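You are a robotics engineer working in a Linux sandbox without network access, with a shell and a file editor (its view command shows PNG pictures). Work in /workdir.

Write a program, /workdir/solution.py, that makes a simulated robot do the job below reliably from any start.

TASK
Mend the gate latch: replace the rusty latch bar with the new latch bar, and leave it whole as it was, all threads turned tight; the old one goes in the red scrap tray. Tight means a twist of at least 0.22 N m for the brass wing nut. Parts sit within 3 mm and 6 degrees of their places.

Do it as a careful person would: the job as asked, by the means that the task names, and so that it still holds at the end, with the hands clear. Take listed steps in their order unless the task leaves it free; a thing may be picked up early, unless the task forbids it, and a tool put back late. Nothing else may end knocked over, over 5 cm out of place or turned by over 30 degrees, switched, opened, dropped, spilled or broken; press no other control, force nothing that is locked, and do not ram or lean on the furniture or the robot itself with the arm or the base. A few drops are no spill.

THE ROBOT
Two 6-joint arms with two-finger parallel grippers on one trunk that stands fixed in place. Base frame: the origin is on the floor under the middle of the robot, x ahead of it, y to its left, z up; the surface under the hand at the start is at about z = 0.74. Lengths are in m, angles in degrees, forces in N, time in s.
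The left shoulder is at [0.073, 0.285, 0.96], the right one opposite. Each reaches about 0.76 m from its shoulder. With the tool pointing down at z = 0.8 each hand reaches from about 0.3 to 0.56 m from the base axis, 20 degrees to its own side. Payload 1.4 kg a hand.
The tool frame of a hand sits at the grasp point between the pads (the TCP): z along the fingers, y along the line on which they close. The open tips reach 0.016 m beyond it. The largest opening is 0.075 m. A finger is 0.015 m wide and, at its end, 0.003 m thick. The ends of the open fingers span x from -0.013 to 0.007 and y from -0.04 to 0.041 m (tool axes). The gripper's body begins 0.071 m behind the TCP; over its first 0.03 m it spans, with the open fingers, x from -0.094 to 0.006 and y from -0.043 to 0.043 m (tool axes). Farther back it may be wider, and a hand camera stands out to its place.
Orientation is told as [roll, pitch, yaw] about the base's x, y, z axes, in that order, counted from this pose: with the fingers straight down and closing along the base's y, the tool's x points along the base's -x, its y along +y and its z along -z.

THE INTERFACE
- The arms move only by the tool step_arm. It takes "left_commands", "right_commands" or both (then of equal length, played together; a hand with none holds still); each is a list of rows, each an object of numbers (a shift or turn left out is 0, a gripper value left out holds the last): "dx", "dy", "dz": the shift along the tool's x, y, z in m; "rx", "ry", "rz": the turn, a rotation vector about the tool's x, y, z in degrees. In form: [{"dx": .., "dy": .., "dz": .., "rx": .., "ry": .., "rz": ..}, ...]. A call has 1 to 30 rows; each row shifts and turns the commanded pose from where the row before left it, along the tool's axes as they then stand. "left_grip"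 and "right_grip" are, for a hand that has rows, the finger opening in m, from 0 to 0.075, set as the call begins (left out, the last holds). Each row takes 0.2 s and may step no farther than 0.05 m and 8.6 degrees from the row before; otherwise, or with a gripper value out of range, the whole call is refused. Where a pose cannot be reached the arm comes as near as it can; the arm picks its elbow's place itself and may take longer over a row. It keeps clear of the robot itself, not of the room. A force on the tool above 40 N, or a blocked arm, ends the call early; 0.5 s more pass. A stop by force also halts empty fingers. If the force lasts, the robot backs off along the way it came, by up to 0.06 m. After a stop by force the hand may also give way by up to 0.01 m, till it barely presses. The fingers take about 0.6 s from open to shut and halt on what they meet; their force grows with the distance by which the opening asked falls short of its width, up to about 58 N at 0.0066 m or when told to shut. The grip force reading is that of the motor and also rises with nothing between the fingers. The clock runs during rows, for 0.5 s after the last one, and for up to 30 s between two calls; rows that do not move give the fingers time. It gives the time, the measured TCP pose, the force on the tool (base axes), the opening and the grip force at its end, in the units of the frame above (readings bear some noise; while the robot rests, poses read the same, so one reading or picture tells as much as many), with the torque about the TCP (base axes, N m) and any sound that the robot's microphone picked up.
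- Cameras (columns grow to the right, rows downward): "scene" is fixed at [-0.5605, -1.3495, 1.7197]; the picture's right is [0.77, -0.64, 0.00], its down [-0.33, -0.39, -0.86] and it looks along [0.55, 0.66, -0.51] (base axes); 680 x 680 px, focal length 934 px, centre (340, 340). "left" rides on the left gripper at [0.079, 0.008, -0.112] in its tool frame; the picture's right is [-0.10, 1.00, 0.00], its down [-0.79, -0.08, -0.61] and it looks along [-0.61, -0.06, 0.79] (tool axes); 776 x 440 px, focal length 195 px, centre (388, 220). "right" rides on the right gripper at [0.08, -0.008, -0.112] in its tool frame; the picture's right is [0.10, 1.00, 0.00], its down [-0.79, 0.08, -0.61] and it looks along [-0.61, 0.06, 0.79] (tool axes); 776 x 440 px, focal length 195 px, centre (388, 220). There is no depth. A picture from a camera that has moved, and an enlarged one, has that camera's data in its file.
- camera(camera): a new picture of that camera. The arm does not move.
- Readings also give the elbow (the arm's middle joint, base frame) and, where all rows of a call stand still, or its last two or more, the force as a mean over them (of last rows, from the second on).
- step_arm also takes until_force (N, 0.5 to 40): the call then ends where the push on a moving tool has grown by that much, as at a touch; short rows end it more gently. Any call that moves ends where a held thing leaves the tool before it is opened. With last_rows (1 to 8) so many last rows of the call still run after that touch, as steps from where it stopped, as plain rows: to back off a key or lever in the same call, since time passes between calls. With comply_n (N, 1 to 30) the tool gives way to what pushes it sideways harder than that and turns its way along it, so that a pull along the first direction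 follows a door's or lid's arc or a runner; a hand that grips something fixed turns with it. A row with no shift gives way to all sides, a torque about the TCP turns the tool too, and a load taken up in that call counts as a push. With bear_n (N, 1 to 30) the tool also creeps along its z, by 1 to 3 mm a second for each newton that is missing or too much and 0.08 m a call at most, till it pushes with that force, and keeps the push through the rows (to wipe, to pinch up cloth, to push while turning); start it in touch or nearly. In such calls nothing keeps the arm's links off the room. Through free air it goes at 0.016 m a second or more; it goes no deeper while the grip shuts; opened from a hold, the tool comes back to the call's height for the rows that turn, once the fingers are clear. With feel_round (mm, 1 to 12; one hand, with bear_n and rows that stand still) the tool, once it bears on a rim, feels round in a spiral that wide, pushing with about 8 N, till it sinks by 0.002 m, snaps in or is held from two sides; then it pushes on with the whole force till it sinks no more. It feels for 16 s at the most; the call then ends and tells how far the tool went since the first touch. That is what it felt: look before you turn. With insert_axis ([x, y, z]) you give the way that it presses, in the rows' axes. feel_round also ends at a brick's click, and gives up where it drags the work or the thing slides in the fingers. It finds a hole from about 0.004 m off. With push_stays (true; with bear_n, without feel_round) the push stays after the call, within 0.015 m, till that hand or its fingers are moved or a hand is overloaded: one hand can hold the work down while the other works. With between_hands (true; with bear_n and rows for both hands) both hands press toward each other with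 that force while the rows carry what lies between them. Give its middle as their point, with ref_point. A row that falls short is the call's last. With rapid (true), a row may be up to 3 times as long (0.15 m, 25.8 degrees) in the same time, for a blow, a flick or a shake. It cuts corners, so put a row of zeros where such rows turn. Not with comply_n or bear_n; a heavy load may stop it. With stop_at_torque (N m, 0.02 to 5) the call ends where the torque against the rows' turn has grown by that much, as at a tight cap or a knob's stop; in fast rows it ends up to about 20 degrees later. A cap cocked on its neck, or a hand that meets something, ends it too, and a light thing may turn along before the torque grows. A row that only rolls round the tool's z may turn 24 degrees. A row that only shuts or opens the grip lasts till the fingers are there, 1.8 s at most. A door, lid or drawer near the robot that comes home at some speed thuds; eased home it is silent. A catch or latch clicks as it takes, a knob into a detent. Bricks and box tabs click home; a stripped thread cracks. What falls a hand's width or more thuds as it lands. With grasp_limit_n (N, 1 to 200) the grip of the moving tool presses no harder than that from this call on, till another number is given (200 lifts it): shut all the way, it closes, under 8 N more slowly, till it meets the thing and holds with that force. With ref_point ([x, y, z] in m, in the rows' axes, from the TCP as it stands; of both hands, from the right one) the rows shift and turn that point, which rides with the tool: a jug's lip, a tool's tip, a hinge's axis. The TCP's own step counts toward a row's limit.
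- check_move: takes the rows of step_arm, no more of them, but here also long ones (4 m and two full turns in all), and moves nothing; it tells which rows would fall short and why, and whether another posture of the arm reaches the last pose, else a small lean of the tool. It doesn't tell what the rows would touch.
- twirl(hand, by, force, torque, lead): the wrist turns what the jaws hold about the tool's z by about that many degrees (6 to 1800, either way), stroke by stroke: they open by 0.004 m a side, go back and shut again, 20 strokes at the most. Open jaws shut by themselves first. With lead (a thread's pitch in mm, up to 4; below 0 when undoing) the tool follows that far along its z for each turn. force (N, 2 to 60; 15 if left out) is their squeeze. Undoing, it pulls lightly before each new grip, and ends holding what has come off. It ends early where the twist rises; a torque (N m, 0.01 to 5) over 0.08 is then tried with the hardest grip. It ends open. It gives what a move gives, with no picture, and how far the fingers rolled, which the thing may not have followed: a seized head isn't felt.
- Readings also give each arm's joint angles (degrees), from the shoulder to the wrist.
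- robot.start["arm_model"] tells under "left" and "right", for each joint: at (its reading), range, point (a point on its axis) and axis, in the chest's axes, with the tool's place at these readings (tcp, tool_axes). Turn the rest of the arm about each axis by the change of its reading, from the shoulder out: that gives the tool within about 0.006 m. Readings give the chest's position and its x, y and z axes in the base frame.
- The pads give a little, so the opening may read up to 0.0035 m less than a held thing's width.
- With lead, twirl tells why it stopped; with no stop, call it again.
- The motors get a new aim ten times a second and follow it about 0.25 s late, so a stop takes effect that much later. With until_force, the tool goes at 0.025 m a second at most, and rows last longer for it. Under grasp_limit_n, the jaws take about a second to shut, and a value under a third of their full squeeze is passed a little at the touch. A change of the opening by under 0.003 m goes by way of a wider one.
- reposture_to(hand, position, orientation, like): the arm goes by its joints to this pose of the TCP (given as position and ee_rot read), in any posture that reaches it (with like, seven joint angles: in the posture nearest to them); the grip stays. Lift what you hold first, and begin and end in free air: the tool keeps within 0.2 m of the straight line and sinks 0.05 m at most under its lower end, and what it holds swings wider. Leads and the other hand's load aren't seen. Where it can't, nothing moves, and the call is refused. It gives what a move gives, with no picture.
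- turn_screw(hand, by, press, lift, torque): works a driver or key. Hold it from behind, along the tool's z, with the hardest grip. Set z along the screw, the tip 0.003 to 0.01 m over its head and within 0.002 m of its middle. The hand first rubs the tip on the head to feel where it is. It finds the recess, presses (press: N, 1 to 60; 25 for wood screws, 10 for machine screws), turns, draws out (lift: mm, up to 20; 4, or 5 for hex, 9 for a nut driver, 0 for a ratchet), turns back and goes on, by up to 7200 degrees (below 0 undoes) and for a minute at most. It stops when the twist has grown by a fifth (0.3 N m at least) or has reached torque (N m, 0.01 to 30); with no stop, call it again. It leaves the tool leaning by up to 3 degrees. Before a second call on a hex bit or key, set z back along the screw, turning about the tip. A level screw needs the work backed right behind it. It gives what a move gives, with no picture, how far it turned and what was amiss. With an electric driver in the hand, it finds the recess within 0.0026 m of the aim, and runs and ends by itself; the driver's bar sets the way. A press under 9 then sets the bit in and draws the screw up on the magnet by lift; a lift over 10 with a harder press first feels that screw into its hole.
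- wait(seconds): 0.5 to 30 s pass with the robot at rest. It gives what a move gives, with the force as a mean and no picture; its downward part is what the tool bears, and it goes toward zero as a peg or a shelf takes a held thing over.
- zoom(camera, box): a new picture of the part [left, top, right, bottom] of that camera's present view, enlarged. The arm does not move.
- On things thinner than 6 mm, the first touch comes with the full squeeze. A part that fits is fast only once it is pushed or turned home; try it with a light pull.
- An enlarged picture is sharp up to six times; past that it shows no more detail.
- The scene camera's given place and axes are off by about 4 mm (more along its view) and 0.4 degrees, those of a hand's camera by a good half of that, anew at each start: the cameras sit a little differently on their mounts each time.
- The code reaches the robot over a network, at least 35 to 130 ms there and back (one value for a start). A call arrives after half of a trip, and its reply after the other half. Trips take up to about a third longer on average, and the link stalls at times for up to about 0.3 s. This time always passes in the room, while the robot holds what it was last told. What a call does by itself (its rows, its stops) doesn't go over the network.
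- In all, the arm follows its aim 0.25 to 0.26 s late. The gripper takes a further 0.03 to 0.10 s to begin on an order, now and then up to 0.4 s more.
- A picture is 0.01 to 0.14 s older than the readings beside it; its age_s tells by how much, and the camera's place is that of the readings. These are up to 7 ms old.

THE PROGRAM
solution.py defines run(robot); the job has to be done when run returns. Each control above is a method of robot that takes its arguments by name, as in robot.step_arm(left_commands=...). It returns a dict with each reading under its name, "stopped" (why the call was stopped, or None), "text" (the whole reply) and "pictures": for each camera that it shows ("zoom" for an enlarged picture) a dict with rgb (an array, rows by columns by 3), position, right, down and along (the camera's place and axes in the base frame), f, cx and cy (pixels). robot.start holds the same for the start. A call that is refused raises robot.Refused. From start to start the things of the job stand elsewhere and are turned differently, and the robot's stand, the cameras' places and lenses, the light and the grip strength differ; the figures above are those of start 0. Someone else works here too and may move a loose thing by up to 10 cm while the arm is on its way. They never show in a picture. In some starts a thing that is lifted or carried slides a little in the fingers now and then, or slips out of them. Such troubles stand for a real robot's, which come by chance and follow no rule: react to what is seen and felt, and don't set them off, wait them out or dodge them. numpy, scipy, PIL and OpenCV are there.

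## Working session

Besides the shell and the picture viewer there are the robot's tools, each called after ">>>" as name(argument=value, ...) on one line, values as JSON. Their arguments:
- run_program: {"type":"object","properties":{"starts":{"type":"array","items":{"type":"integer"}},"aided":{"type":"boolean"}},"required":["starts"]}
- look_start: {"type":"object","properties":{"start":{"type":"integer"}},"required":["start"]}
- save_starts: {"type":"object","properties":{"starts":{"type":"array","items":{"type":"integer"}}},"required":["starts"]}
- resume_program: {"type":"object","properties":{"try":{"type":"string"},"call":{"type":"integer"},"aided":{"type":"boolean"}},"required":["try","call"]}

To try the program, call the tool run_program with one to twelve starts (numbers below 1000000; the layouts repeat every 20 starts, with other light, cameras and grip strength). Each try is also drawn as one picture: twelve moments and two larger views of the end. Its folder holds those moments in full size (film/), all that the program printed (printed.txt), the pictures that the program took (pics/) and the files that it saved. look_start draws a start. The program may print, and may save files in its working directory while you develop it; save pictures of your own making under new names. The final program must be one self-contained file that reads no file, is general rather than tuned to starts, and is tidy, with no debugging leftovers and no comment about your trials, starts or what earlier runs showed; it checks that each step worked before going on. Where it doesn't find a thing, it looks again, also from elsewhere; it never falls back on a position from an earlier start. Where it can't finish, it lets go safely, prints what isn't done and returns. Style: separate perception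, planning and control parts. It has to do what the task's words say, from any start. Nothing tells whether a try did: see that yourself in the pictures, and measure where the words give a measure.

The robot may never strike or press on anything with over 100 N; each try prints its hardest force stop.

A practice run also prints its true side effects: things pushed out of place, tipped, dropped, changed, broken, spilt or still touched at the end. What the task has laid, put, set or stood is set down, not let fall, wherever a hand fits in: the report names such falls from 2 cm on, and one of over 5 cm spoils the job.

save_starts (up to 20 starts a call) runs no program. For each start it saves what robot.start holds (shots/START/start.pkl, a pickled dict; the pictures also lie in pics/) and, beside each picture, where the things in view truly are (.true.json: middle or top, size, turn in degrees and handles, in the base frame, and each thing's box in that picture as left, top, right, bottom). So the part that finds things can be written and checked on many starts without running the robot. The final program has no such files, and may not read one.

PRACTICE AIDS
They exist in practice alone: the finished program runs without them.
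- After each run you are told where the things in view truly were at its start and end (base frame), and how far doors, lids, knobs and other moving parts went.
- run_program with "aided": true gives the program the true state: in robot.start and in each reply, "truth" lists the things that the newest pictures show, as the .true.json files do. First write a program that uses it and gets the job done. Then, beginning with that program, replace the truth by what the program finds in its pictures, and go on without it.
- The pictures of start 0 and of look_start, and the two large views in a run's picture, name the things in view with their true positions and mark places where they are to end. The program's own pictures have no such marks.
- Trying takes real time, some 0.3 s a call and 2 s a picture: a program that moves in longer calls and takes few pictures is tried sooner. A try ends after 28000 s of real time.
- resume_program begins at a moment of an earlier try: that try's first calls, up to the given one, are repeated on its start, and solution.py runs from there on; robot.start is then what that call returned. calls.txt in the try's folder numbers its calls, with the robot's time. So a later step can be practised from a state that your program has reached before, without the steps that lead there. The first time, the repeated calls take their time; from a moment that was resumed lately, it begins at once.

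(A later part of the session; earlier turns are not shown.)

```bash
cd /workdir && cat src/c_fit.py src/d_scene.py
```

```text
# ======================================================================================
# Perception
# ======================================================================================


class View:
    """One picture. Its methods take points and poses in the camera's own frame."""

    DIRECTIONS = 8

    def __init__(self, picture, white=None):
        self.rgb = np.asarray(picture["rgb"], np.float32)
        self.focal = picture["f"]
        self.centre = np.array([picture["cx"], picture["cy"]]) - 0.5
        axes = np.column_stack([picture[key] for key in ("right", "down", "along")])
        self.read_pose = frame(orthonormal(axes), picture["position"])
        self.pose = self.read_pose
        self.blinds = []
        self.white = self._bright_colour() if white is None else white
        self._blurred = {}

    def _bright_colour(self):
        brightness = self.rgb.mean(axis=2)
        low, high = np.percentile(brightness, (85, 97))
        return np.median(self.rgb[(brightness >= low) & (brightness <= high)], axis=0)

    def project(self, points):
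        return self.focal * points[..., :2] / np.maximum(points[..., 2:], 1e-3) + self.centre

    def inside(self, pixels, border=3):
        size = np.array(self.rgb.shape[1::-1]) - 1
        return np.all((pixels >= border) & (pixels <= size - border), axis=-1)

    def shows(self, points, others=()):
        """Which points are in the picture and hidden neither by the hand nor by others."""
        seen = self.inside(self.project(points)) & (points[:, 2] > 0.02)
        bodies = self.blinds + [(solid, pose, 0.6 * MM) for solid, pose in others]
        for solid, pose, margin in bodies:
            back = inverse(pose)
            seen[seen] = ~solid.hides(back[:3, 3], apply(back, points[seen]), margin)
        return seen

    def features(self, blur):
        """The blurred picture as brightness and two colour differences."""
        level = max(0, round(2 * np.log2(blur / 0.7)))
        if level not in self._blurred:
            smooth = cv2.GaussianBlur(self.rgb, (0, 0), 0.7 * 2 ** (level / 2))
            mix = np.array([[0.33, 0.34, 0.33], [1.0, -1.0, 0.0], [0.5, 0.5, -1.0]], np.float32)
            self._blurred[level] = smooth @ mix.T
        return self._blurred[level]

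    def paint_map(self, paint):
        """For each pixel, from 0 to 1, how well it matches a colour."""
        logs = np.log((cv2.GaussianBlur(self.rgb, (0, 0), 1.2) + 8) / (self.white + 8))
        colour = np.dstack([-np.diff(logs, axis=2), logs.mean(axis=2)])
        excess = (colour - np.clip(colour, *np.transpose(paint))) / (0.03, 0.025, 0.2)
        return np.exp(-np.sum(excess ** 2, axis=2))

    def edge_maps(self, tolerance):
        """For each direction and pixel, how plain an edge runs across it within tolerance."""
        features = self.features(1.0)
        by_row, by_column = np.gradient(features, axis=(0, 1)) / (features[..., :1] + 60)
        angles = np.arange(self.DIRECTIONS) * np.pi / self.DIRECTIONS
        across = np.array([np.linalg.norm(by_column * float(np.cos(a)) + by_row * float(np.sin(a)),
                                          axis=2) for a in angles])
        plain = np.clip((across - 2 * np.roll(across, len(angles) // 2, axis=0)) / 0.04 - 0.4, 0, 1)
        disc = cv2.getStructuringElement(cv2.MORPH_ELLIPSE, (2 * int(tolerance) + 1,) * 2)
        return np.array([cv2.GaussianBlur(cv2.dilate(layer, disc), (0, 0), 0.5 * tolerance)
                         for layer in plain])

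    def blind_map(self, others):
        """The pixels on the picture's border, behind the hand or on other bodies."""
        height, width = self.rgb.shape[:2]
        pixels = np.dstack(np.meshgrid(np.arange(2, width, 4), np.arange(2, height, 4)))
        rays = np.dstack([(pixels - self.centre) / self.focal, np.ones(pixels.shape[:2])])
        blind = ~self.shows(rays.reshape(-1, 3), others).reshape(rays.shape[:2])
        return blind.repeat(4, axis=0).repeat(4, axis=1)[:height, :width]

    def cells(self, points):
        """Row and column of the pixels nearest to some points."""
        last = np.array(self.rgb.shape[1::-1]) - 1
        pixels = np.clip(self.project(points) + 0.5, 0, last).astype(int)
        return pixels[..., 1], pixels[..., 0]


def sample(image, pixels):
    pixels = pixels.astype(np.float32)
    return cv2.remap(image, pixels[..., 0], pixels[..., 1], cv2.INTER_LINEAR,
                     borderMode=cv2.BORDER_REPLICATE)


class EdgeMatches:
    """A solid's visible edge points in a view, each with the picture's edges near it."""

    CHOICES = 4

    def __init__(self, view, solid, pose, others, reach):
        self.view = view
        index = solid.visible_edges(inverse(pose)[:3, 3])
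        self.index = index[view.shows(apply(pose, solid.points[index]), others)]
        self.points = solid.points[self.index]
        if len(self.points) < 8:
            self.points = self.points[:0]
            return
        seen = apply(pose, self.points)
        self.pixels = view.project(seen)
        ahead = apply(pose, self.points + 0.1 * MM * solid.tangents[self.index])
        along = unit(view.project(ahead) - self.pixels)
        self.normals = np.c_[-along[:, 1], along[:, 0]]
        self.scale = view.focal / seen[:, 2]
        self.step = np.maximum(0.5, reach * self.scale / 12)
        self.offsets, self.strength = self._scan(along)

    def _scan(self, along):
        ticks = np.arange(-14, 15) * self.step[:, None]
        line = self.pixels[:, None] + ticks[..., None] * self.normals[:, None]
        aside = np.maximum(1.5, self.step)[:, None, None]
        blur = 0.6 * np.median(self.step)
        image = self.view.features(blur)
        before, middle, after = (sample(image, line + side * aside * along[:, None])
                                 for side in (-1, 0, 1))
        profile = (before + middle + after) / 3
        across = np.linalg.norm(profile[:, 2:] - profile[:, :-2], axis=2) / self.step[:, None]
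        lengthwise = np.linalg.norm((after - before) / aside, axis=2)[:, 1:-1]
        left, peak, right = across[:, :-2], across[:, 1:-1], across[:, 2:]
        is_edge = (peak > left) & (peak >= right) & (peak > 1.8 * lengthwise[:, 1:-1])
        contrast = is_edge * peak * max(1.0, blur) / (profile[:, 2:-2, 0] + 60)
        fine = 0.5 * (left - right) / np.minimum(left - 2 * peak + right, -1e-9)
        places = ticks[:, 2:-2] + np.clip(fine, -1, 1) * self.step[:, None]
        best = np.argsort(-contrast, axis=1)[:, :self.CHOICES]
        contrast = np.take_along_axis(contrast, best, axis=1)
        strength = contrast ** 3 / (contrast ** 3 + 0.04 ** 3)
        strength *= np.sqrt(contrast / (contrast[:, :1] + 1e-9))
        return np.take_along_axis(places, best, axis=1), strength

    def linearise(self, pose, tolerance):
        """Gaps in metres to the likeliest edges, their weights, and their slopes by the pose."""
        seen = apply(pose, self.points)
        moved = np.sum((self.view.project(seen) - self.pixels) * self.normals, axis=1)
        gaps = self.offsets - moved[:, None]
        width = np.maximum(tolerance * self.scale, 0.7)[:, None]
        likely = self.strength * np.exp(-0.5 * (gaps / width) ** 2)
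        choice = np.arange(len(gaps)), likely.argmax(axis=1)
        deeper = -np.sum(self.normals * seen[:, :2], axis=1) / seen[:, 2]
        slope = np.c_[self.normals, deeper] @ pose[:3, :3]
        return gaps[choice] / self.scale, likely[choice], np.c_[slope, np.cross(self.points, slope)]


@dataclass
class Fit:
    """A measured pose, the share of count edge points that were found, and its certainty."""

    pose: np.ndarray
    support: float = 0.0
    count: int = 0
    information: np.ndarray = None
    paint: float = 0.0


def fit_from(pose, view, solid, guess, sigma, reach, others):
    """Lay a solid's edges on those of the picture, seeking up to reach from the given pose."""
    prior = np.diag(sigma ** -2.0)
    stages = max(2, int(np.ceil(np.log2(reach / MM))) + 1)
    for span in np.geomspace(reach, 1.2 * MM, stages):
        matches = EdgeMatches(view, solid, pose, others, span)
        count = len(matches.points)
        if not count:
            return Fit(pose)
        noise = np.hypot(0.1 * MM, 0.3 / matches.scale) * np.sqrt(1 + count / 30)
        for tolerance in span * np.array([0.6, 0.5, 0.4, 0.3, 0.25, 0.25]):
            gaps, weights, slopes = matches.linearise(pose, tolerance)
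            weighted = slopes.T * weights / noise ** 2
            information = weighted @ slopes
            pull = weighted @ gaps + prior @ to_vector(inverse(pose) @ guess)
            pose = pose @ from_vector(np.linalg.solve(information + prior, pull))
    return Fit(pose, float(np.mean(np.minimum(1.0, 2 * weights))), count, information)


def fit_solid(view, solid, guess, sigma, reach, others=(), tries=1, enough=0.93):
    """The best of some fits; guess and sigma tell what is known of the pose beforehand."""
    best = Fit(guess)
    for scatter in np.r_[np.zeros((1, 6)), np.random.default_rng(0).normal(size=(tries - 1, 6))]:
        start = guess @ from_vector(0.7 * scatter * sigma)
        fit = fit_from(start, view, solid, guess, sigma, reach, others)
        best = max(best, fit, key=lambda f: f.support)
        if best.support >= enough:
            break
    return fit_from(best.pose, view, solid, guess, sigma, 1.6 * MM, others)


def paint_share(view, kind, pose, others=()):
    """How much of what is seen of a thing has the colour that it should have."""
    spots = apply(pose, np.array(kind.spots) * MM)
    spots = spots[view.shows(spots, others)]
    return view.paint_map(kind.paint)[view.cells(spots)].mean() if len(spots) else 0.0


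def search(view, kind, places, count, known=()):
    """The poses, in the base frame and at one of the places each, that look most like a kind."""
    solid, step, to_camera = kind.solid, kind.coarseness * MM, inverse(view.pose)
    places = places[view.inside(view.project(apply(to_camera, places)), -60)]
    if not len(places):
        return []
    origins, middle = apply(to_camera, places), places.mean(axis=0)
    edges = view.edge_maps(max(1.0, 0.7 * step * view.focal / np.median(origins[:, 2])))
    paint, blind = view.paint_map(kind.paint), view.blind_map(known)
    paint = np.array([paint, 1 - paint])
    paint[:, blind], edges[:, blind] = 0.35, 0.35
    outside = np.repeat([0, 1], [len(kind.spots), len(kind.beside)])
    centre = solid.middle * (1, 1, 0)
    swing = 1.3 * step / np.linalg.norm((solid.points - centre)[:, :2], axis=1).max() / DEG
    found = []
    for roll, height in kind.rests:
        for yaw in np.arange(*(kind.yaws or (0, 360 if roll else kind.symmetry)), swing):
            lying = planar(0, 0, height * MM, yaw) @ turn(x=roll) @ shift(*-centre)
            seen = frame(to_camera[:3, :3], 0.0) @ lying
            spots = apply(seen, np.array([*kind.spots, *kind.beside]) * MM)
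            colour = paint[(outside,) + view.cells(origins[:, None] + spots)]
            if kind.beside:
                colour = np.minimum(*np.split(colour, 2, axis=1))
            colour = colour.mean(axis=1)
            likely = np.argsort(-colour)[:max(100, min(1500, np.sum(colour > 0.6)))]
            likely = likely[colour[likely] > 0.38]
            index = solid.visible_edges(apply(inverse(lying), view.pose[:3, 3] - middle))
            if not len(likely) or not len(index):
                continue
            index = index[::len(index) // 60 + 1]
            points = origins[likely, None] + apply(seen, solid.points[index])
            normals = np.cross(points, apply(frame(seen[:3, :3], 0.0), solid.tangents[index]))
            direction = np.arctan2(normals[..., 1], normals[..., 0]) * len(edges) / np.pi
            layer = np.round(direction).astype(int) % len(edges)
            score = edges[(layer,) + view.cells(points)].mean(axis=1) + (2.0 if kind.beside else 0.5) * colour[likely]
            found += [(score[best], places[likely[best]], lying) for best in np.argsort(-score)[:8]]
    poses = []
    for _, place, lying in sorted(found, key=lambda entry: -entry[0]):
        pose = shift(*place) @ lying
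        if all(apart(pose, other, solid.extremes) > 3 * step for other in poses):
            poses.append(pose)
        if len(poses) == count:
            break
    return poses
class Calibration:
    """A Kalman filter for the board's place and for the errors of both arms' readings.

    Each arm has joint offsets, joint play, a passing error that fades as the arm moves away
    from where it last saw the board, and an error of its camera's mount."""

    SIDES = ("left", "right")
    PRIORS = {"offset": np.array([1.2, 1.2, 1.5, 2.5, 2.2, 2.2]) * DEG,
              "play": np.array([0.06, 0.03, 0.03, 0.03, 0.08, 0.08]) * DEG,
              "passing": np.array([0.08, 0.15, 0.2, 0.2, 0.12, 0.12]) * DEG,
              "mount": spread(1.8, 1.8, 0.15, 0.15)}
    FADE = 25 * DEG

    def __init__(self):
        self.at, deviations = {}, [np.array([0.5, 0.5, 3.0])]
        for count, (side, name) in enumerate(itertools.product(self.SIDES, self.PRIORS)):
            self.at[side, name] = slice(3 + 6 * count, 9 + 6 * count)
            deviations.append(self.PRIORS[name])
        self.covariance = np.diag(np.concatenate(deviations) ** 2)
        self.state = np.zeros(len(self.covariance))
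        self.last_joints = {side: np.zeros(6) for side in self.SIDES}
        for side in self.SIDES:
            self.state[self.at[side, "play"]] = np.array([0.15, 0, 0, 0, 0.05, 0.05]) * DEG

    @property
    def board(self):
        return planar(self.state[0], self.state[1], TABLE, self.state[2] / DEG)

    def reset_board(self, pose):
        self.state[:3] = pose[0, 3], pose[1, 3], yaw_of(pose) * DEG
        self.covariance[:3], self.covariance[:, :3] = 0.0, 0.0
        self.covariance[:3, :3] = np.diag([0.05, 0.05, 0.3]) ** 2

    def _fade(self, side, joints):
        return np.exp(-np.linalg.norm(joints - self.last_joints[side]) / self.FADE)

    def joint_error(self, side, joints, play):
        """True minus read joint angles; play tells which way each joint last moved."""
        offset, slack, passing = (self.state[self.at[side, name]]
                                  for name in ("offset", "play", "passing"))
        return offset - slack * play + self._fade(side, joints) * passing

    def offset(self, side):
        return self.state[self.at[side, "offset"]]

    def mount(self, arm):
        return displaced(arm.given_mount, self.state[self.at[arm.side, "mount"]])

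    def camera(self, arm):
        return arm.pose @ self.mount(arm)

    def advance(self, arm):
        """Carry the passing error over to the arm's present posture."""
        where, fade = self.at[arm.side, "passing"], 0.9 * self._fade(arm.side, arm.joints)
        self.state[where] *= fade
        self.covariance[where] *= fade
        self.covariance[:, where] *= fade
        self.covariance[where, where] += (1 - fade ** 2) * np.diag(self.PRIORS["passing"] ** 2)
        self.covariance[:3, :3] += np.diag([0.05 * MM, 0.05 * MM, 0.02 * DEG]) ** 2
        self.last_joints[arm.side] = arm.joints

    def _slopes(self, predict):
        back, columns = inverse(predict()), []
        for index in range(len(self.state)):
            self.state[index] += 1e-5
            columns.append(to_vector(back @ predict()) / 1e-5)
            self.state[index] -= 1e-5
        return np.transpose(columns)

    def uncertainty(self, predict):
        slopes = self._slopes(predict)
        return np.sqrt(np.diag(slopes @ self.covariance @ slopes.T))

    def update(self, predict, fit, gate):
        """Take in a measurement of the pose that predict() gives, unless it is too far off."""
        noise = np.linalg.inv(fit.information + np.eye(6))
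        noise += np.diag(spread(0.03, 0.05, 0.03, 0.02) ** 2)
        before = self.state.copy()
        for _ in range(2):
            slopes = self._slopes(predict)
            surprise = to_vector(inverse(predict()) @ fit.pose) + slopes @ (self.state - before)
            weight = np.linalg.inv(slopes @ self.covariance @ slopes.T + noise)
            gain = self.covariance @ slopes.T @ weight
            self.state = before + gain @ surprise
        if surprise @ weight @ surprise > gate ** 2:
            self.state = before
            return False
        self.covariance -= gain @ slopes @ self.covariance
        self.covariance = (self.covariance + self.covariance.T) / 2
        return True
```

```bash
cd /workdir && cat src/e_scene.py
```

```text
class Scene:
    """Where everything is, in the base frame, as the hand cameras have last seen it."""

    ROUND_THE_FINGERS = [208, 50, 568, 254]
    LIKELY = 0.7
    SURE = 0.83

    def __init__(self, robot):
        self.robot, self.calibration = robot, Calibration()
        self.white = {side: View(robot.start["pictures"][side]).white for side in Calibration.SIDES}
        pivot = np.array(STUDS["pivot"]) * MM
        self.board = Thing("latch board", BOARD)
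        self.tray = Thing("scrap tray", TRAY)
        self.leaflet = Thing("leaflet", LEAFLET)
        self.rusty_bar = Thing("rusty bar", RUSTY_BAR, shift(*pivot, 37 * MM))
        self.new_bar = Thing("new bar", NEW_BAR, shift(*pivot, 37 * MM))
        self.rosette = Thing("rosette", ROSETTE, shift(*pivot, 45 * MM))
        self.strap = Thing("strap", STRAP, shift(55 * MM, 0, 46 * MM))
        self.nuts = [Thing(f"{name} wing nut", NUT,
                           shift(x * MM, y * MM, (53 if name == "pivot" else 54) * MM))
                     for name, (x, y) in STUDS.items()]
        self.parts = [self.rusty_bar, self.new_bar, self.rosette, self.strap] + self.nuts

    def bodies(self, but=None, base=np.eye(4)):
        """Solid and pose of the board, the tray and every part whose place is known."""
        return [(TRAY_WALLS if thing is self.tray else thing.kind.solid, base @ thing.pose)
                for thing in [self.board, self.tray] + self.parts
                if thing is not but and thing.pose is not None]

    def clearance(self, part, pose):
        """How far a part at a pose would be from the nearest other body."""
        points = apply(pose, part.kind.solid.points)
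        return min(solid.distance(apply(inverse(where), points)).min()
                   for solid, where in self.bodies(part))

    def ground(self, points):
        """The height of the table, or of the board or the tray's floor on it, under points."""
        heights = np.full(len(points), TABLE)
        for thing, height in ((self.tray, TRAY_FLOOR), (self.board, WOOD)):
            if thing.pose is not None:
                local = np.abs(apply(inverse(thing.pose), points))
                heights[np.all((local < thing.kind.solid.high)[:, :2], axis=1)] = TABLE + height
        return heights

    def seat(self, part):
        return self.board.pose @ part.seat

    def from_seat(self, part):
        return inverse(self.seat(part)) @ part.pose

    def on_stud(self, part):
        """Whether a part's holes are round their studs."""
        studs = np.array(part.kind.holes) * MM
        holes = apply(self.from_seat(part), studs)
        gaps = np.linalg.norm((holes[:, None] - studs)[..., :2], axis=2).min(axis=1)
        return (gaps.max() < 3 * MM and tilt_of(part.pose) < 20
                and holes[:, 2].max() + part.seat[2, 3] < STUD_TOP - 0.4 * MM)

    def seated(self, part):
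        """Whether a part is down in its place, and turned as it should be."""
        seen = self.from_seat(part)
        askew = 0.0 if part.kind is NUT else wrap(yaw_of(seen), part.kind.symmetry)
        return (self.on_stud(part) and abs(askew) < 4 and tilt_of(seen) < 4
                and apart(seen, np.eye(4), [part.kind.solid.middle]) < 2.2 * MM)

    def in_tray(self, part):
        corners = apply(inverse(self.tray.pose) @ part.pose, part.kind.solid.extremes)
        return bool(np.all(np.abs(corners) < TRAY.solid.high + (2 * MM, 2 * MM, 22 * MM)))

    def picture(self, arm, wide=False):
        """A new view that knows its true place and what the hand hides in it."""
        if wide:
            picture = self.robot.camera(camera=arm.side)["pictures"][arm.side]
        else:
            picture = self.robot.zoom(camera=arm.side, box=self.ROUND_THE_FINGERS)["pictures"]["zoom"]
        view = View(picture, self.white[arm.side])
        view.pose = self.calibration.camera(arm)
        tool = inverse(self.calibration.mount(arm))
        view.blinds = [(finger, tool @ shift(y=side * arm.opening / 2), 0.8 * MM)
                       for side, finger in FINGERS.items()] + [(PALM, tool, 0.0)]
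        return view

    def calibrate_mount(self, arm):
        """Learn from the fingers in the picture how the camera sits on the hand."""
        view = self.picture(arm)
        view.blinds = view.blinds[-1:]
        for side, finger in FINGERS.items():
            def predict():
                return inverse(self.calibration.mount(arm)) @ shift(y=side * arm.opening / 2)

            fit = fit_solid(view, finger, predict(), spread(2.5, 2.5, 0.2, 0.2), 5 * MM, tries=8)
            if fit.support > 0.6:
                self.calibration.update(predict, fit, gate=6)

    def glimpse_board(self, view):
        """Take the likeliest rough place of the board in a wide view. Tells if there is one."""
        below = shift(view.pose[0, 3] + 0.12, view.pose[1, 3], TABLE)
        for pose in search(view, BOARD, self.places(self.board, below, 0.45), 1):
            self.calibration.reset_board(pose)
            if self.board.pose is None:
                self.board.pose = pose
                for part in self.parts:
                    part.pose = None if part is self.new_bar else self.seat(part)
            self._move_board(pose)
            return True
        return False

    def align(self, arm, view):
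        """Measure the board in a view and correct the arm by it. Tells whether it was seen."""
        calibration = self.calibration

        def predict():
            return inverse(calibration.camera(arm)) @ calibration.board

        def fit_board(guess, sigma, reach, tries):
            covers = self.bodies(self.board, guess @ inverse(self.board.pose))
            return fit_solid(view, BOARD.solid, guess, sigma, reach, covers, tries, 0.87)

        calibration.advance(arm)
        sigma, fit = calibration.uncertainty(predict), Fit(predict())
        if sigma[:3].max() < 5 * MM:
            fit = fit_board(fit.pose, 3 * sigma, 4 * MM, 6)
        if fit.support < self.LIKELY:
            for pose in search(view, BOARD, self.places(self.board, self.board.pose, 0.15), 3):
                other = fit_board(inverse(view.pose) @ pose, spread(6, 12, 3.5, 2), 8 * MM, 20)
                fit = max(fit, other, key=lambda f: f.support)
                if fit.support > self.SURE:
                    break
        if fit.support < self.LIKELY or fit.count < 50:
            return False
        if not calibration.update(predict, fit, gate=7):
            calibration.reset_board(view.pose @ fit.pose)
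            if not calibration.update(predict, fit, gate=10):
                return False
        self._move_board(calibration.board)
        view.pose = calibration.camera(arm)
        return True

    def _move_board(self, pose):
        """Put the board elsewhere, with all that lies on it."""
        for part in self.parts:
            if part.pose is not None and self.ground(part.middle[None])[0] >= TABLE + WOOD:
                part.pose = pose @ inverse(self.board.pose) @ part.pose
        self.board.pose = pose

    def places(self, thing, near, radius):
        """The places round a pose where the middle of a thing's underside might be."""
        kind = thing.kind
        ticks = np.arange(-radius, radius, kind.coarseness * MM)
        places = np.dstack(np.meshgrid(ticks, ticks, TABLE)).reshape(-1, 3)
        places = places[np.linalg.norm(places[:, :2], axis=1) <= radius] + (*near[:2, 3], 0)
        if thing in self.parts:
            places[:, 2] = self.ground(places)
            upper = places[places[:, 2] >= TABLE + WOOD] + (0, 0, 20 * MM)
            places = np.r_[places, upper, apply(self.seat(thing), [kind.solid.middle * (1, 1, 0)])]
        return places[(places[:, 0] > 0.05) & (places[:, 0] < 0.75)]

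    def _judge(self, view, thing, guess, sigma, reach, tries, least_seen):
        """A fit in the base frame, made anew from where it ends for as long as that is far off.

        It has no support if its colour is wrong, little of it is seen or it lies in another."""
        kind, to_camera = thing.kind, inverse(view.pose)
        others, guess = self.bodies(thing, to_camera), to_camera @ guess
        fit = fit_solid(view, kind.solid, guess, sigma, reach, others, tries)
        for _ in range(3):
            if fit.support < 0.5 or np.all(np.abs(to_vector(inverse(guess) @ fit.pose)) < sigma):
                break
            guess = fit.pose
            fit = fit_solid(view, kind.solid, guess, sigma, reach, others, tries)
        whole = len(kind.solid.visible_edges(inverse(fit.pose)[:3, 3]))
        fit.paint = paint_share(view, kind, fit.pose, others)
        fit.pose = view.pose @ fit.pose
        if fit.count < least_seen * whole or fit.paint < 0.2 or not self._fits_in(thing, fit.pose):
            fit.support = 0.0
        return fit

    def _fits_in(self, thing, pose):
        if thing not in self.parts:
            return tilt_of(pose) < 5
        middle = apply(pose, thing.kind.solid.middle)
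        twins = [other for other in self.parts if other.kind is thing.kind and other is not thing]
        return (apply(pose, thing.kind.solid.extremes)[:, 2].min() > TABLE - 12 * MM
                and self.clearance(thing, pose) > -6 * MM
                and all(np.linalg.norm(twin.middle - middle) > 13 * MM for twin in twins))

    def measure(self, view, thing, sigma=spread(3, 1.5, 1.5, 4), guess=None):
        """Measure a thing about where it is thought to be. Tells whether it is there."""
        guess = thing.pose if guess is None else guess
        fit = self._judge(view, thing, guess, sigma, 3.5 * MM, 8, 0.25)
        if fit.support >= self.LIKELY:
            thing.pose = fit.pose
        return fit.support >= self.LIKELY

    def seek(self, view, thing, near, radius, least=LIKELY):
        """Search a view for a thing within radius of a pose. Returns how well it was seen."""
        kind, step = thing.kind, thing.kind.coarseness
        sigma = spread(step + 1, 5, 7, 7) if thing in self.parts else spread(step, 4, 0.7, 3)
        known = [(kind.solid, inverse(view.pose) @ twin.pose) for twin in self.parts
                 if twin.kind is kind and twin is not thing]
        fits = [self._judge(view, thing, pose, sigma, 1.5 * step * MM, 6, kind.least_seen)
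                for pose in search(view, kind, self.places(thing, near, radius), 8, known)]
        fits = [fit for fit in fits if fit.support >= least]
        if not fits:
            return 0.0
        best = max(fits, key=lambda fit: fit.support + 0.2 * fit.paint)
        if thing.pose is not None and tilt_of(best.pose) < 45:
            change = yaw_of(best.pose) - yaw_of(thing.pose)
            best.pose = best.pose @ turn(z=wrap(change, kind.symmetry) - change)
        thing.pose = best.pose
        return best.support
```

```bash
cd /workdir && cat src/f_plan.py
```

```text
# ======================================================================================
# Planning
# ======================================================================================


class Trouble(Exception):
    """A step did not work."""


def hand_angles(pose):
    """Roll, lean and yaw of a tool pose."""
    return Rotation.from_matrix((pose @ FINGERS_DOWN)[..., :3, :3]).as_euler("xyz", degrees=True)


def hand_pose(position, angles):
    rotation = Rotation.from_euler("xyz", angles, degrees=True).as_matrix()
    return frame(rotation, position) @ FINGERS_DOWN


def interpolate(poses, stride=0.03, swing=6.5):
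    """Evenly spaced tool poses after the first; a level load stays level between them."""
    path = []
    for start, end in zip(poses, poses[1:]):
        way, angles = end[:3, 3] - start[:3, 3], hand_angles(start)
        change = hand_angles(end) - angles
        count = int(max(np.linalg.norm(way) / stride, np.linalg.norm(change) / swing)) + 1
        path += [hand_pose(start[:3, 3] + share * way, angles + share * change)
                 for share in np.arange(1, count + 1) / count]
    return path


def crowding(room):
    """The cost of having less than ample room."""
    return 12 * np.maximum(0.0, 1 - room) ** 2


@dataclass
class Transfer:
    """How one arm takes a part and where it puts it."""

    arm: "Arm"
    grasp: Grasp
    target: np.ndarray
    cost: float


@dataclass
class Turning:
    """How one arm works a nut: by strokes of period degrees, between two yaws over the seat."""

    arm: "Arm"
    lean: float
    low: float
    high: float
    period: float
    cost: float


class Planner:
    """Chooses arms, grasps and ways that keep clear of the room and of the robot itself."""

    RESTS = {"left": hand_pose((0.26, 0.32, 0.95), (0, 0, 0)),
             "right": hand_pose((0.24, -0.52, 0.95), (0, 0, -45))}
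    LOOKOUTS = [hand_pose((0.28, y, 0.955), (0, 0, yaw))
                for y, yaw in ((-0.15, 0), (-0.35, 25), (0.0, -25))]
    SHELF = (-1, -0.44, 0.793), (0.16, 0.44, 0.858)
    GUARDED_SHELF = (-1, -0.432, 0.793), (0.1336, 0.432, 0.854)
    GUARD = 28 * MM
    HOVER = 32 * MM
    HOPELESS = 16.0
    ROUND_THE_WINGS = 46 * MM

    def __init__(self, scene, arms):
        self.scene, self.arms = scene, arms
        self.active = arms["right"]

    def room(self, arm, poses, opening, part=None, in_hand=None):
        """For each tool pose, the room that is left: 1 is ample and 0 is a touch.

        The fingers may touch part; with in_hand it is carried and has to keep clear as well."""
        poses, scene, kinematics = np.array(poses), self.scene, arm.kinematics
        joints, reached = kinematics.solve(poses)
        readings = joints - scene.calibration.offset(arm.side)
        low, high = kinematics.limits
        centres, radii = kinematics.balls(joints, opening)
        read_centres, _ = kinematics.balls(readings, opening)
        upper_arm = np.linspace(*np.moveaxis(kinematics.chain(joints)[1][:, 1:3], 1, 0), 12, axis=1)
        shares = [np.where(reached, 1.0, -1.0),
                  np.minimum(readings - low, high - readings) / (8 * DEG),
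                  (165 - np.abs(hand_angles(poses)[:, 2])) / 5,
                  (box_distance(read_centres, *self.GUARDED_SHELF) - radii - self.GUARD) / 0.01,
                  (np.linalg.norm(upper_arm - centres[:, :1], axis=2) - 0.07) / 0.02]
        fine = on_both_fingers(poses, [(6, 1, 16), (-6, 1, 16), (5, 5, 3), (-18, 2, 3), (5, 8, -11),
                                       (-30, 2, -11), (-38, 3, -34), (-100, 25, -64)], opening)
        fine = np.concatenate([fine, centres[:, :1] - (0, 0, 0.035)], axis=1)
        shares.append((fine[..., 2] - TABLE + 3 * MM) / (3 * MM))
        if in_hand is not None:
            load = apply(poses @ in_hand, part.kind.solid.extremes)
            fine, centres = (np.concatenate([points, load], axis=1) for points in (fine, centres))
            radii = np.r_[radii, np.zeros(load.shape[1])]
        shares.append((box_distance(centres, *self.SHELF) - radii) / 0.012)
        shares += self._room_round(arm, centres, radii)
        for solid, pose in scene.bodies(part):
            local = apply(inverse(pose), fine)
            gaps = box_distance(local, solid.low, solid.high)
            near = gaps < 3 * MM
            if near.any():
                gaps[near] = solid.distance(local[near])
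                shares.append((gaps + MM) / (3 * MM))
        room = np.min([share.reshape(len(poses), -1).min(axis=1) for share in shares], axis=0)
        return np.clip(room, -2, 1)

    def _room_round(self, arm, centres, radii):
        """The room that balls have to the resting arm, the leaflet and the wall behind it."""
        other, = (each for each in self.arms.values() if each is not arm)
        rest, _ = other.kinematics.solve(self.RESTS[other.side][None])
        joints = other.kinematics.chain(rest[0])[1]
        spine = np.r_[np.linspace(joints[:3], joints[1:4], 6).reshape(-1, 3),
                      other.kinematics.balls(rest, 0.0)[0][0]]
        gaps = np.linalg.norm(centres[..., None, :] - spine, axis=-1).min(axis=-1)
        shares = [(gaps - radii - 0.055) / 0.025]
        leaflet = self.scene.leaflet.pose
        if leaflet is not None:
            face = leaflet @ shift(y=-55 * MM) @ turn(x=-13.6)
            gaps = box_distance(apply(inverse(face), centres), (-0.21, 0, -1), (0.21, 1, 0.306))
            wall = leaflet[0, 3] + 0.075
            shares += [(gaps - radii) / 0.022, (wall - centres[..., 0] - radii) / 0.01]
        return shares

    def _dislike(self, arm):
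        return 0.5 * (arm is not self.active)

    def route(self, arm, start, goal, opening, part=None, in_hand=None):
        """Waypoints up, across and down, as low and as straight as there is room, and that room.

        A load that lies partly under the robot's shelf is first drawn out from there."""
        def lifted(pose, level):
            lowest = apply(pose, [(0, 0, FINGERTIP)])[:, 2]
            if in_hand is not None:
                lowest = np.r_[lowest, apply(pose @ in_hand, part.kind.solid.extremes)[:, 2]]
            return raised(pose, max(0.0, level - lowest.min()))

        def room_along(way):
            poses = np.array(interpolate(way, 0.012, 6))
            return self.room(arm, np.r_[poses, raised(poses, -8 * MM)], opening, part, in_hand).min()

        def worth_of(sidestep):
            aside = shift(*sidestep) @ start
            poses = interpolate([start, aside, raised(aside, 0.08)], 0.008)
            return self.room(arm, poses, opening, part, in_hand).min() - 4 * np.hypot(*sidestep)

        way_out = []
        if in_hand is not None and (start @ in_hand)[2, 3] < TABLE + 0.025:
            start = lifted(start, TABLE + 0.012)
            if worth_of((0, 0)) < 0.8:
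                sidesteps = itertools.product(np.arange(6) * 0.02, np.arange(-3, 3) * 0.02)
                way_out = [start, shift(*max(sidesteps, key=worth_of)) @ start]
                start = way_out[-1]
        detours = [None] + sorted(itertools.product((-0.06, -0.03, 0, 0.03, 0.06),
                                                    (-0.12, 0, 0.12), (0.5, 0.15, 0.85)),
                                  key=lambda detour: np.hypot(*detour[:2]))
        ends = [lifted(pose, TABLE + 0.1) for pose in (start, goal)]
        enough = min(0.95, self.room(arm, ends, opening, part, in_hand).min() - 0.15)
        best = None, -np.inf
        for detour, level in itertools.product(detours, TABLE + np.array([0.078, 0.1, 0.14])):
            way = [lifted(start, level), lifted(goal, level)]
            if detour:
                angles = hand_angles(np.array(way))
                way.insert(1, hand_pose((way[0] + way[1])[:3, 3] / 2 + (*detour[:2], 0),
                                        angles[0] + detour[2] * (angles[1] - angles[0])))
            best = max(best, (way_out + way, room_along(way)), key=lambda entry: entry[1])
            if best[1] >= enough:
                break
        return best

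    def vantage(self, point, arms=None, yaw=0.0, height=0.9):
        """An arm, and a pose from which its camera overlooks a point."""
        choices = []
        changes = np.array(list(itertools.product(np.arange(-8, 5) * 0.025, np.arange(-3, 4) * 0.05,
                                                  (0, -12, -24), {0.0, -yaw})))
        for arm in arms or self.arms.values():
            poses = [hand_pose((point[0] + x, point[1] + y, height), (0, lean, yaw + twist))
                     for x, y, lean, twist in changes]
            off_aim = changes - np.outer(changes[:, 2], (0.003, 0, 0, 0))
            costs = (np.sum((off_aim / (0.08, 0.12, 30, 60)) ** 2, axis=1) + self._dislike(arm)
                     + 3 * crowding(self.room(arm, poses, 0.075)))
            choices.append((costs.min(), arm, poses[costs.argmin()]))
        cost, arm, pose = min(choices, key=lambda choice: choice[0])
        if cost > 2 * self.HOPELESS:
            raise Trouble("no camera can look there")
        return arm, pose

    def turning(self, nut):
        """The best way to work a nut on its stud."""
        seat, plans = self.scene.seat(nut), []
        yaws = np.arange(-160, 161, 4) - yaw_of(seat)
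        for arm, lean in itertools.product(self.arms.values(), LEANS):
            poses = np.array([seat @ nut_grasp(yaw, lean).pose for yaw in yaws])
            room = np.minimum(*(self.room(arm, raised(poses, height), self.ROUND_THE_WINGS, nut)
                                for height in (0.0, 12 * MM)))
            for period, extra in ((180, 0.0), (90, 2.5)):
                count = period // 4 + 3
                for first in range(len(yaws) - count):
                    window = slice(first, first + count)
                    middle = yaws[window].mean() + yaw_of(seat)
                    cost = (crowding(room[window].min()) + self._dislike(arm) + extra
                            + (lean / 20) ** 2 + (middle / 150) ** 2)
                    plans.append(Turning(arm, lean, *yaws[window][[0, -1]], period, cost))
        return self._best(plans)

    def transfer(self, part, targets, arms=None, grasps=None):
        """The best way to bring a part to one of some targets, each given with a cost."""
        plans, grasps = [], grasps or part.kind.grasps
        for arm in arms or self.arms.values():
            taking = self._dislike(arm) + np.array([grasp.dislike for grasp in grasps])
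            if arm.held is not part:
                taking += self._handling(arm, part, part.pose, grasps)
            possible = taking < self.HOPELESS
            chosen = list(itertools.compress(grasps, possible))
            for target, extra in targets if chosen else []:
                passing = apply(target, part.kind.solid.extremes)
                passing[:, 2] = self.SHELF[0][2]
                costs = (taking[possible] + self._handling(arm, part, target, chosen) + extra
                         + crowding(box_distance(passing, *self.SHELF).min() / 0.012))
                plans += [Transfer(arm, grasp, target, cost) for grasp, cost in zip(chosen, costs)]
        plans = sorted(plans, key=lambda plan: plan.cost)[:8]
        for count, plan in enumerate(plans, 1):
            tool = plan.grasp.pose
            if plan.cost >= self.HOPELESS:
                break
            _, room = self.route(plan.arm, part.pose @ tool, plan.target @ tool, plan.grasp.width,
                                 part, inverse(tool))
            plan.cost += 0.5 * crowding(room)
            if room > 0.6:
                return self._best(plans[:count])
        return self._best(plans)

    def _handling(self, arm, part, pose, grasps):
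        """What it costs to take or leave a part at a pose, by each of some grasps."""
        poses = pose @ np.array([grasp.pose for grasp in grasps])
        shut, opened = np.transpose([(grasp.width, grasp.opening) for grasp in grasps])
        elsewhere = None if pose is part.pose else part
        room = np.min([self.room(arm, poses, shut, part)]
                      + [self.room(arm, raised(poses, height), opened, elsewhere)
                         for height in (0.0, self.HOVER)], axis=0)
        roll, lean, yaw = hand_angles(poses).T
        return crowding(room) + (yaw / 130) ** 2 + (roll / 25) ** 2 + (lean / 28) ** 2

    def _best(self, plans):
        return min((plan for plan in plans if plan.cost < self.HOPELESS),
                   key=lambda plan: plan.cost, default=None)

    def spots(self, part):
        """Where a part may be laid aside: on the board's wood or, a bar, on the table beside it."""
        if part.kind is STRAP:
            spots = [(146, 0, 0), (146, 0, 180), *itertools.product((-110, -40), (-48, 48), (-90, 90))]
        elif part.kind in (NUT, ROSETTE):
            yaws = range(0, 360, 30) if part.kind is NUT else (0,)
            spots = itertools.product((-140, -75, -10), (-48, 48), yaws)
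        else:
            x, y = self.scene.tray.pose[0, 3], self.scene.board.pose[1, 3]
            return [planar(x + ahead, y - aside, TABLE, yaw) @ shift(-0.1) for ahead in (-0.04, 0.01)
                    for aside in (0.22, 0.28, 0.34) for yaw in range(0, 360, 30)]
        return [self.scene.board.pose @ planar(x * MM, y * MM, WOOD, yaw) for x, y, yaw in spots]

    def lies_aside(self, part):
        return tilt_of(part.pose) < 20 and min(apart(s, part.pose) for s in self.spots(part)) < 0.012

    def free_spots(self, part):
        """The spots where nothing else lies, the nearer to the part's seat the better."""
        scene, outline = self.scene, part.kind.solid.extremes
        taken = np.concatenate([apply(other.pose, other.kind.solid.extremes)
                                for other in scene.parts if other is not part])
        taken = taken[taken[:, 2] < TABLE + WOOD + 6 * MM]
        return [(spot, 2 * apart(spot, scene.seat(part))) for spot in self.spots(part)
                if np.linalg.norm(apply(spot, outline)[:, None] - taken, axis=2).min(initial=1) > 0.02
                and scene.clearance(part, raised(spot, 6 * MM)) > 3 * MM]

    def tray_spots(self, bar):
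        """Poses for a bar lengthwise on the tray's floor."""
        places = itertools.product((0.0, -0.009, 0.009), (0.0, -0.015, 0.015), (0, 180))
        return [(self.scene.tray.pose @ planar(x, y, TRAY_FLOOR, yaw)
                 @ shift(-bar.kind.solid.middle[0]), 30 * np.hypot(x, y)) for x, y, yaw in places]

    def righting_spots(self, part):
        """Poses for a part that lies on its side: upright, or so nearly that it tips upright.

        Failing that it is laid on its side again, with its top toward the robot."""
        targets = []
        for (spot, cost), roll in itertools.product(self.free_spots(part), (0, 15, -15, 30, -30, 90, -90)):
            pose = spot @ turn(x=roll)
            pose = raised(pose, spot[2, 3] - apply(pose, part.kind.solid.points)[:, 2].min())
            targets.append((pose, cost + (abs(roll) / 20 if abs(roll) < 45 else 12 + 2 * pose[0, 2])))
        return targets

    def relay_spots(self, part, onward):
        """The free spots from which onward() finds a transfer."""
        actual, targets = part.pose, []
        for part.pose, cost in self.free_spots(part):
            plan = onward()
            if plan:
                targets.append((part.pose, cost + 0.3 * plan.cost))
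        part.pose = actual
        return targets
```

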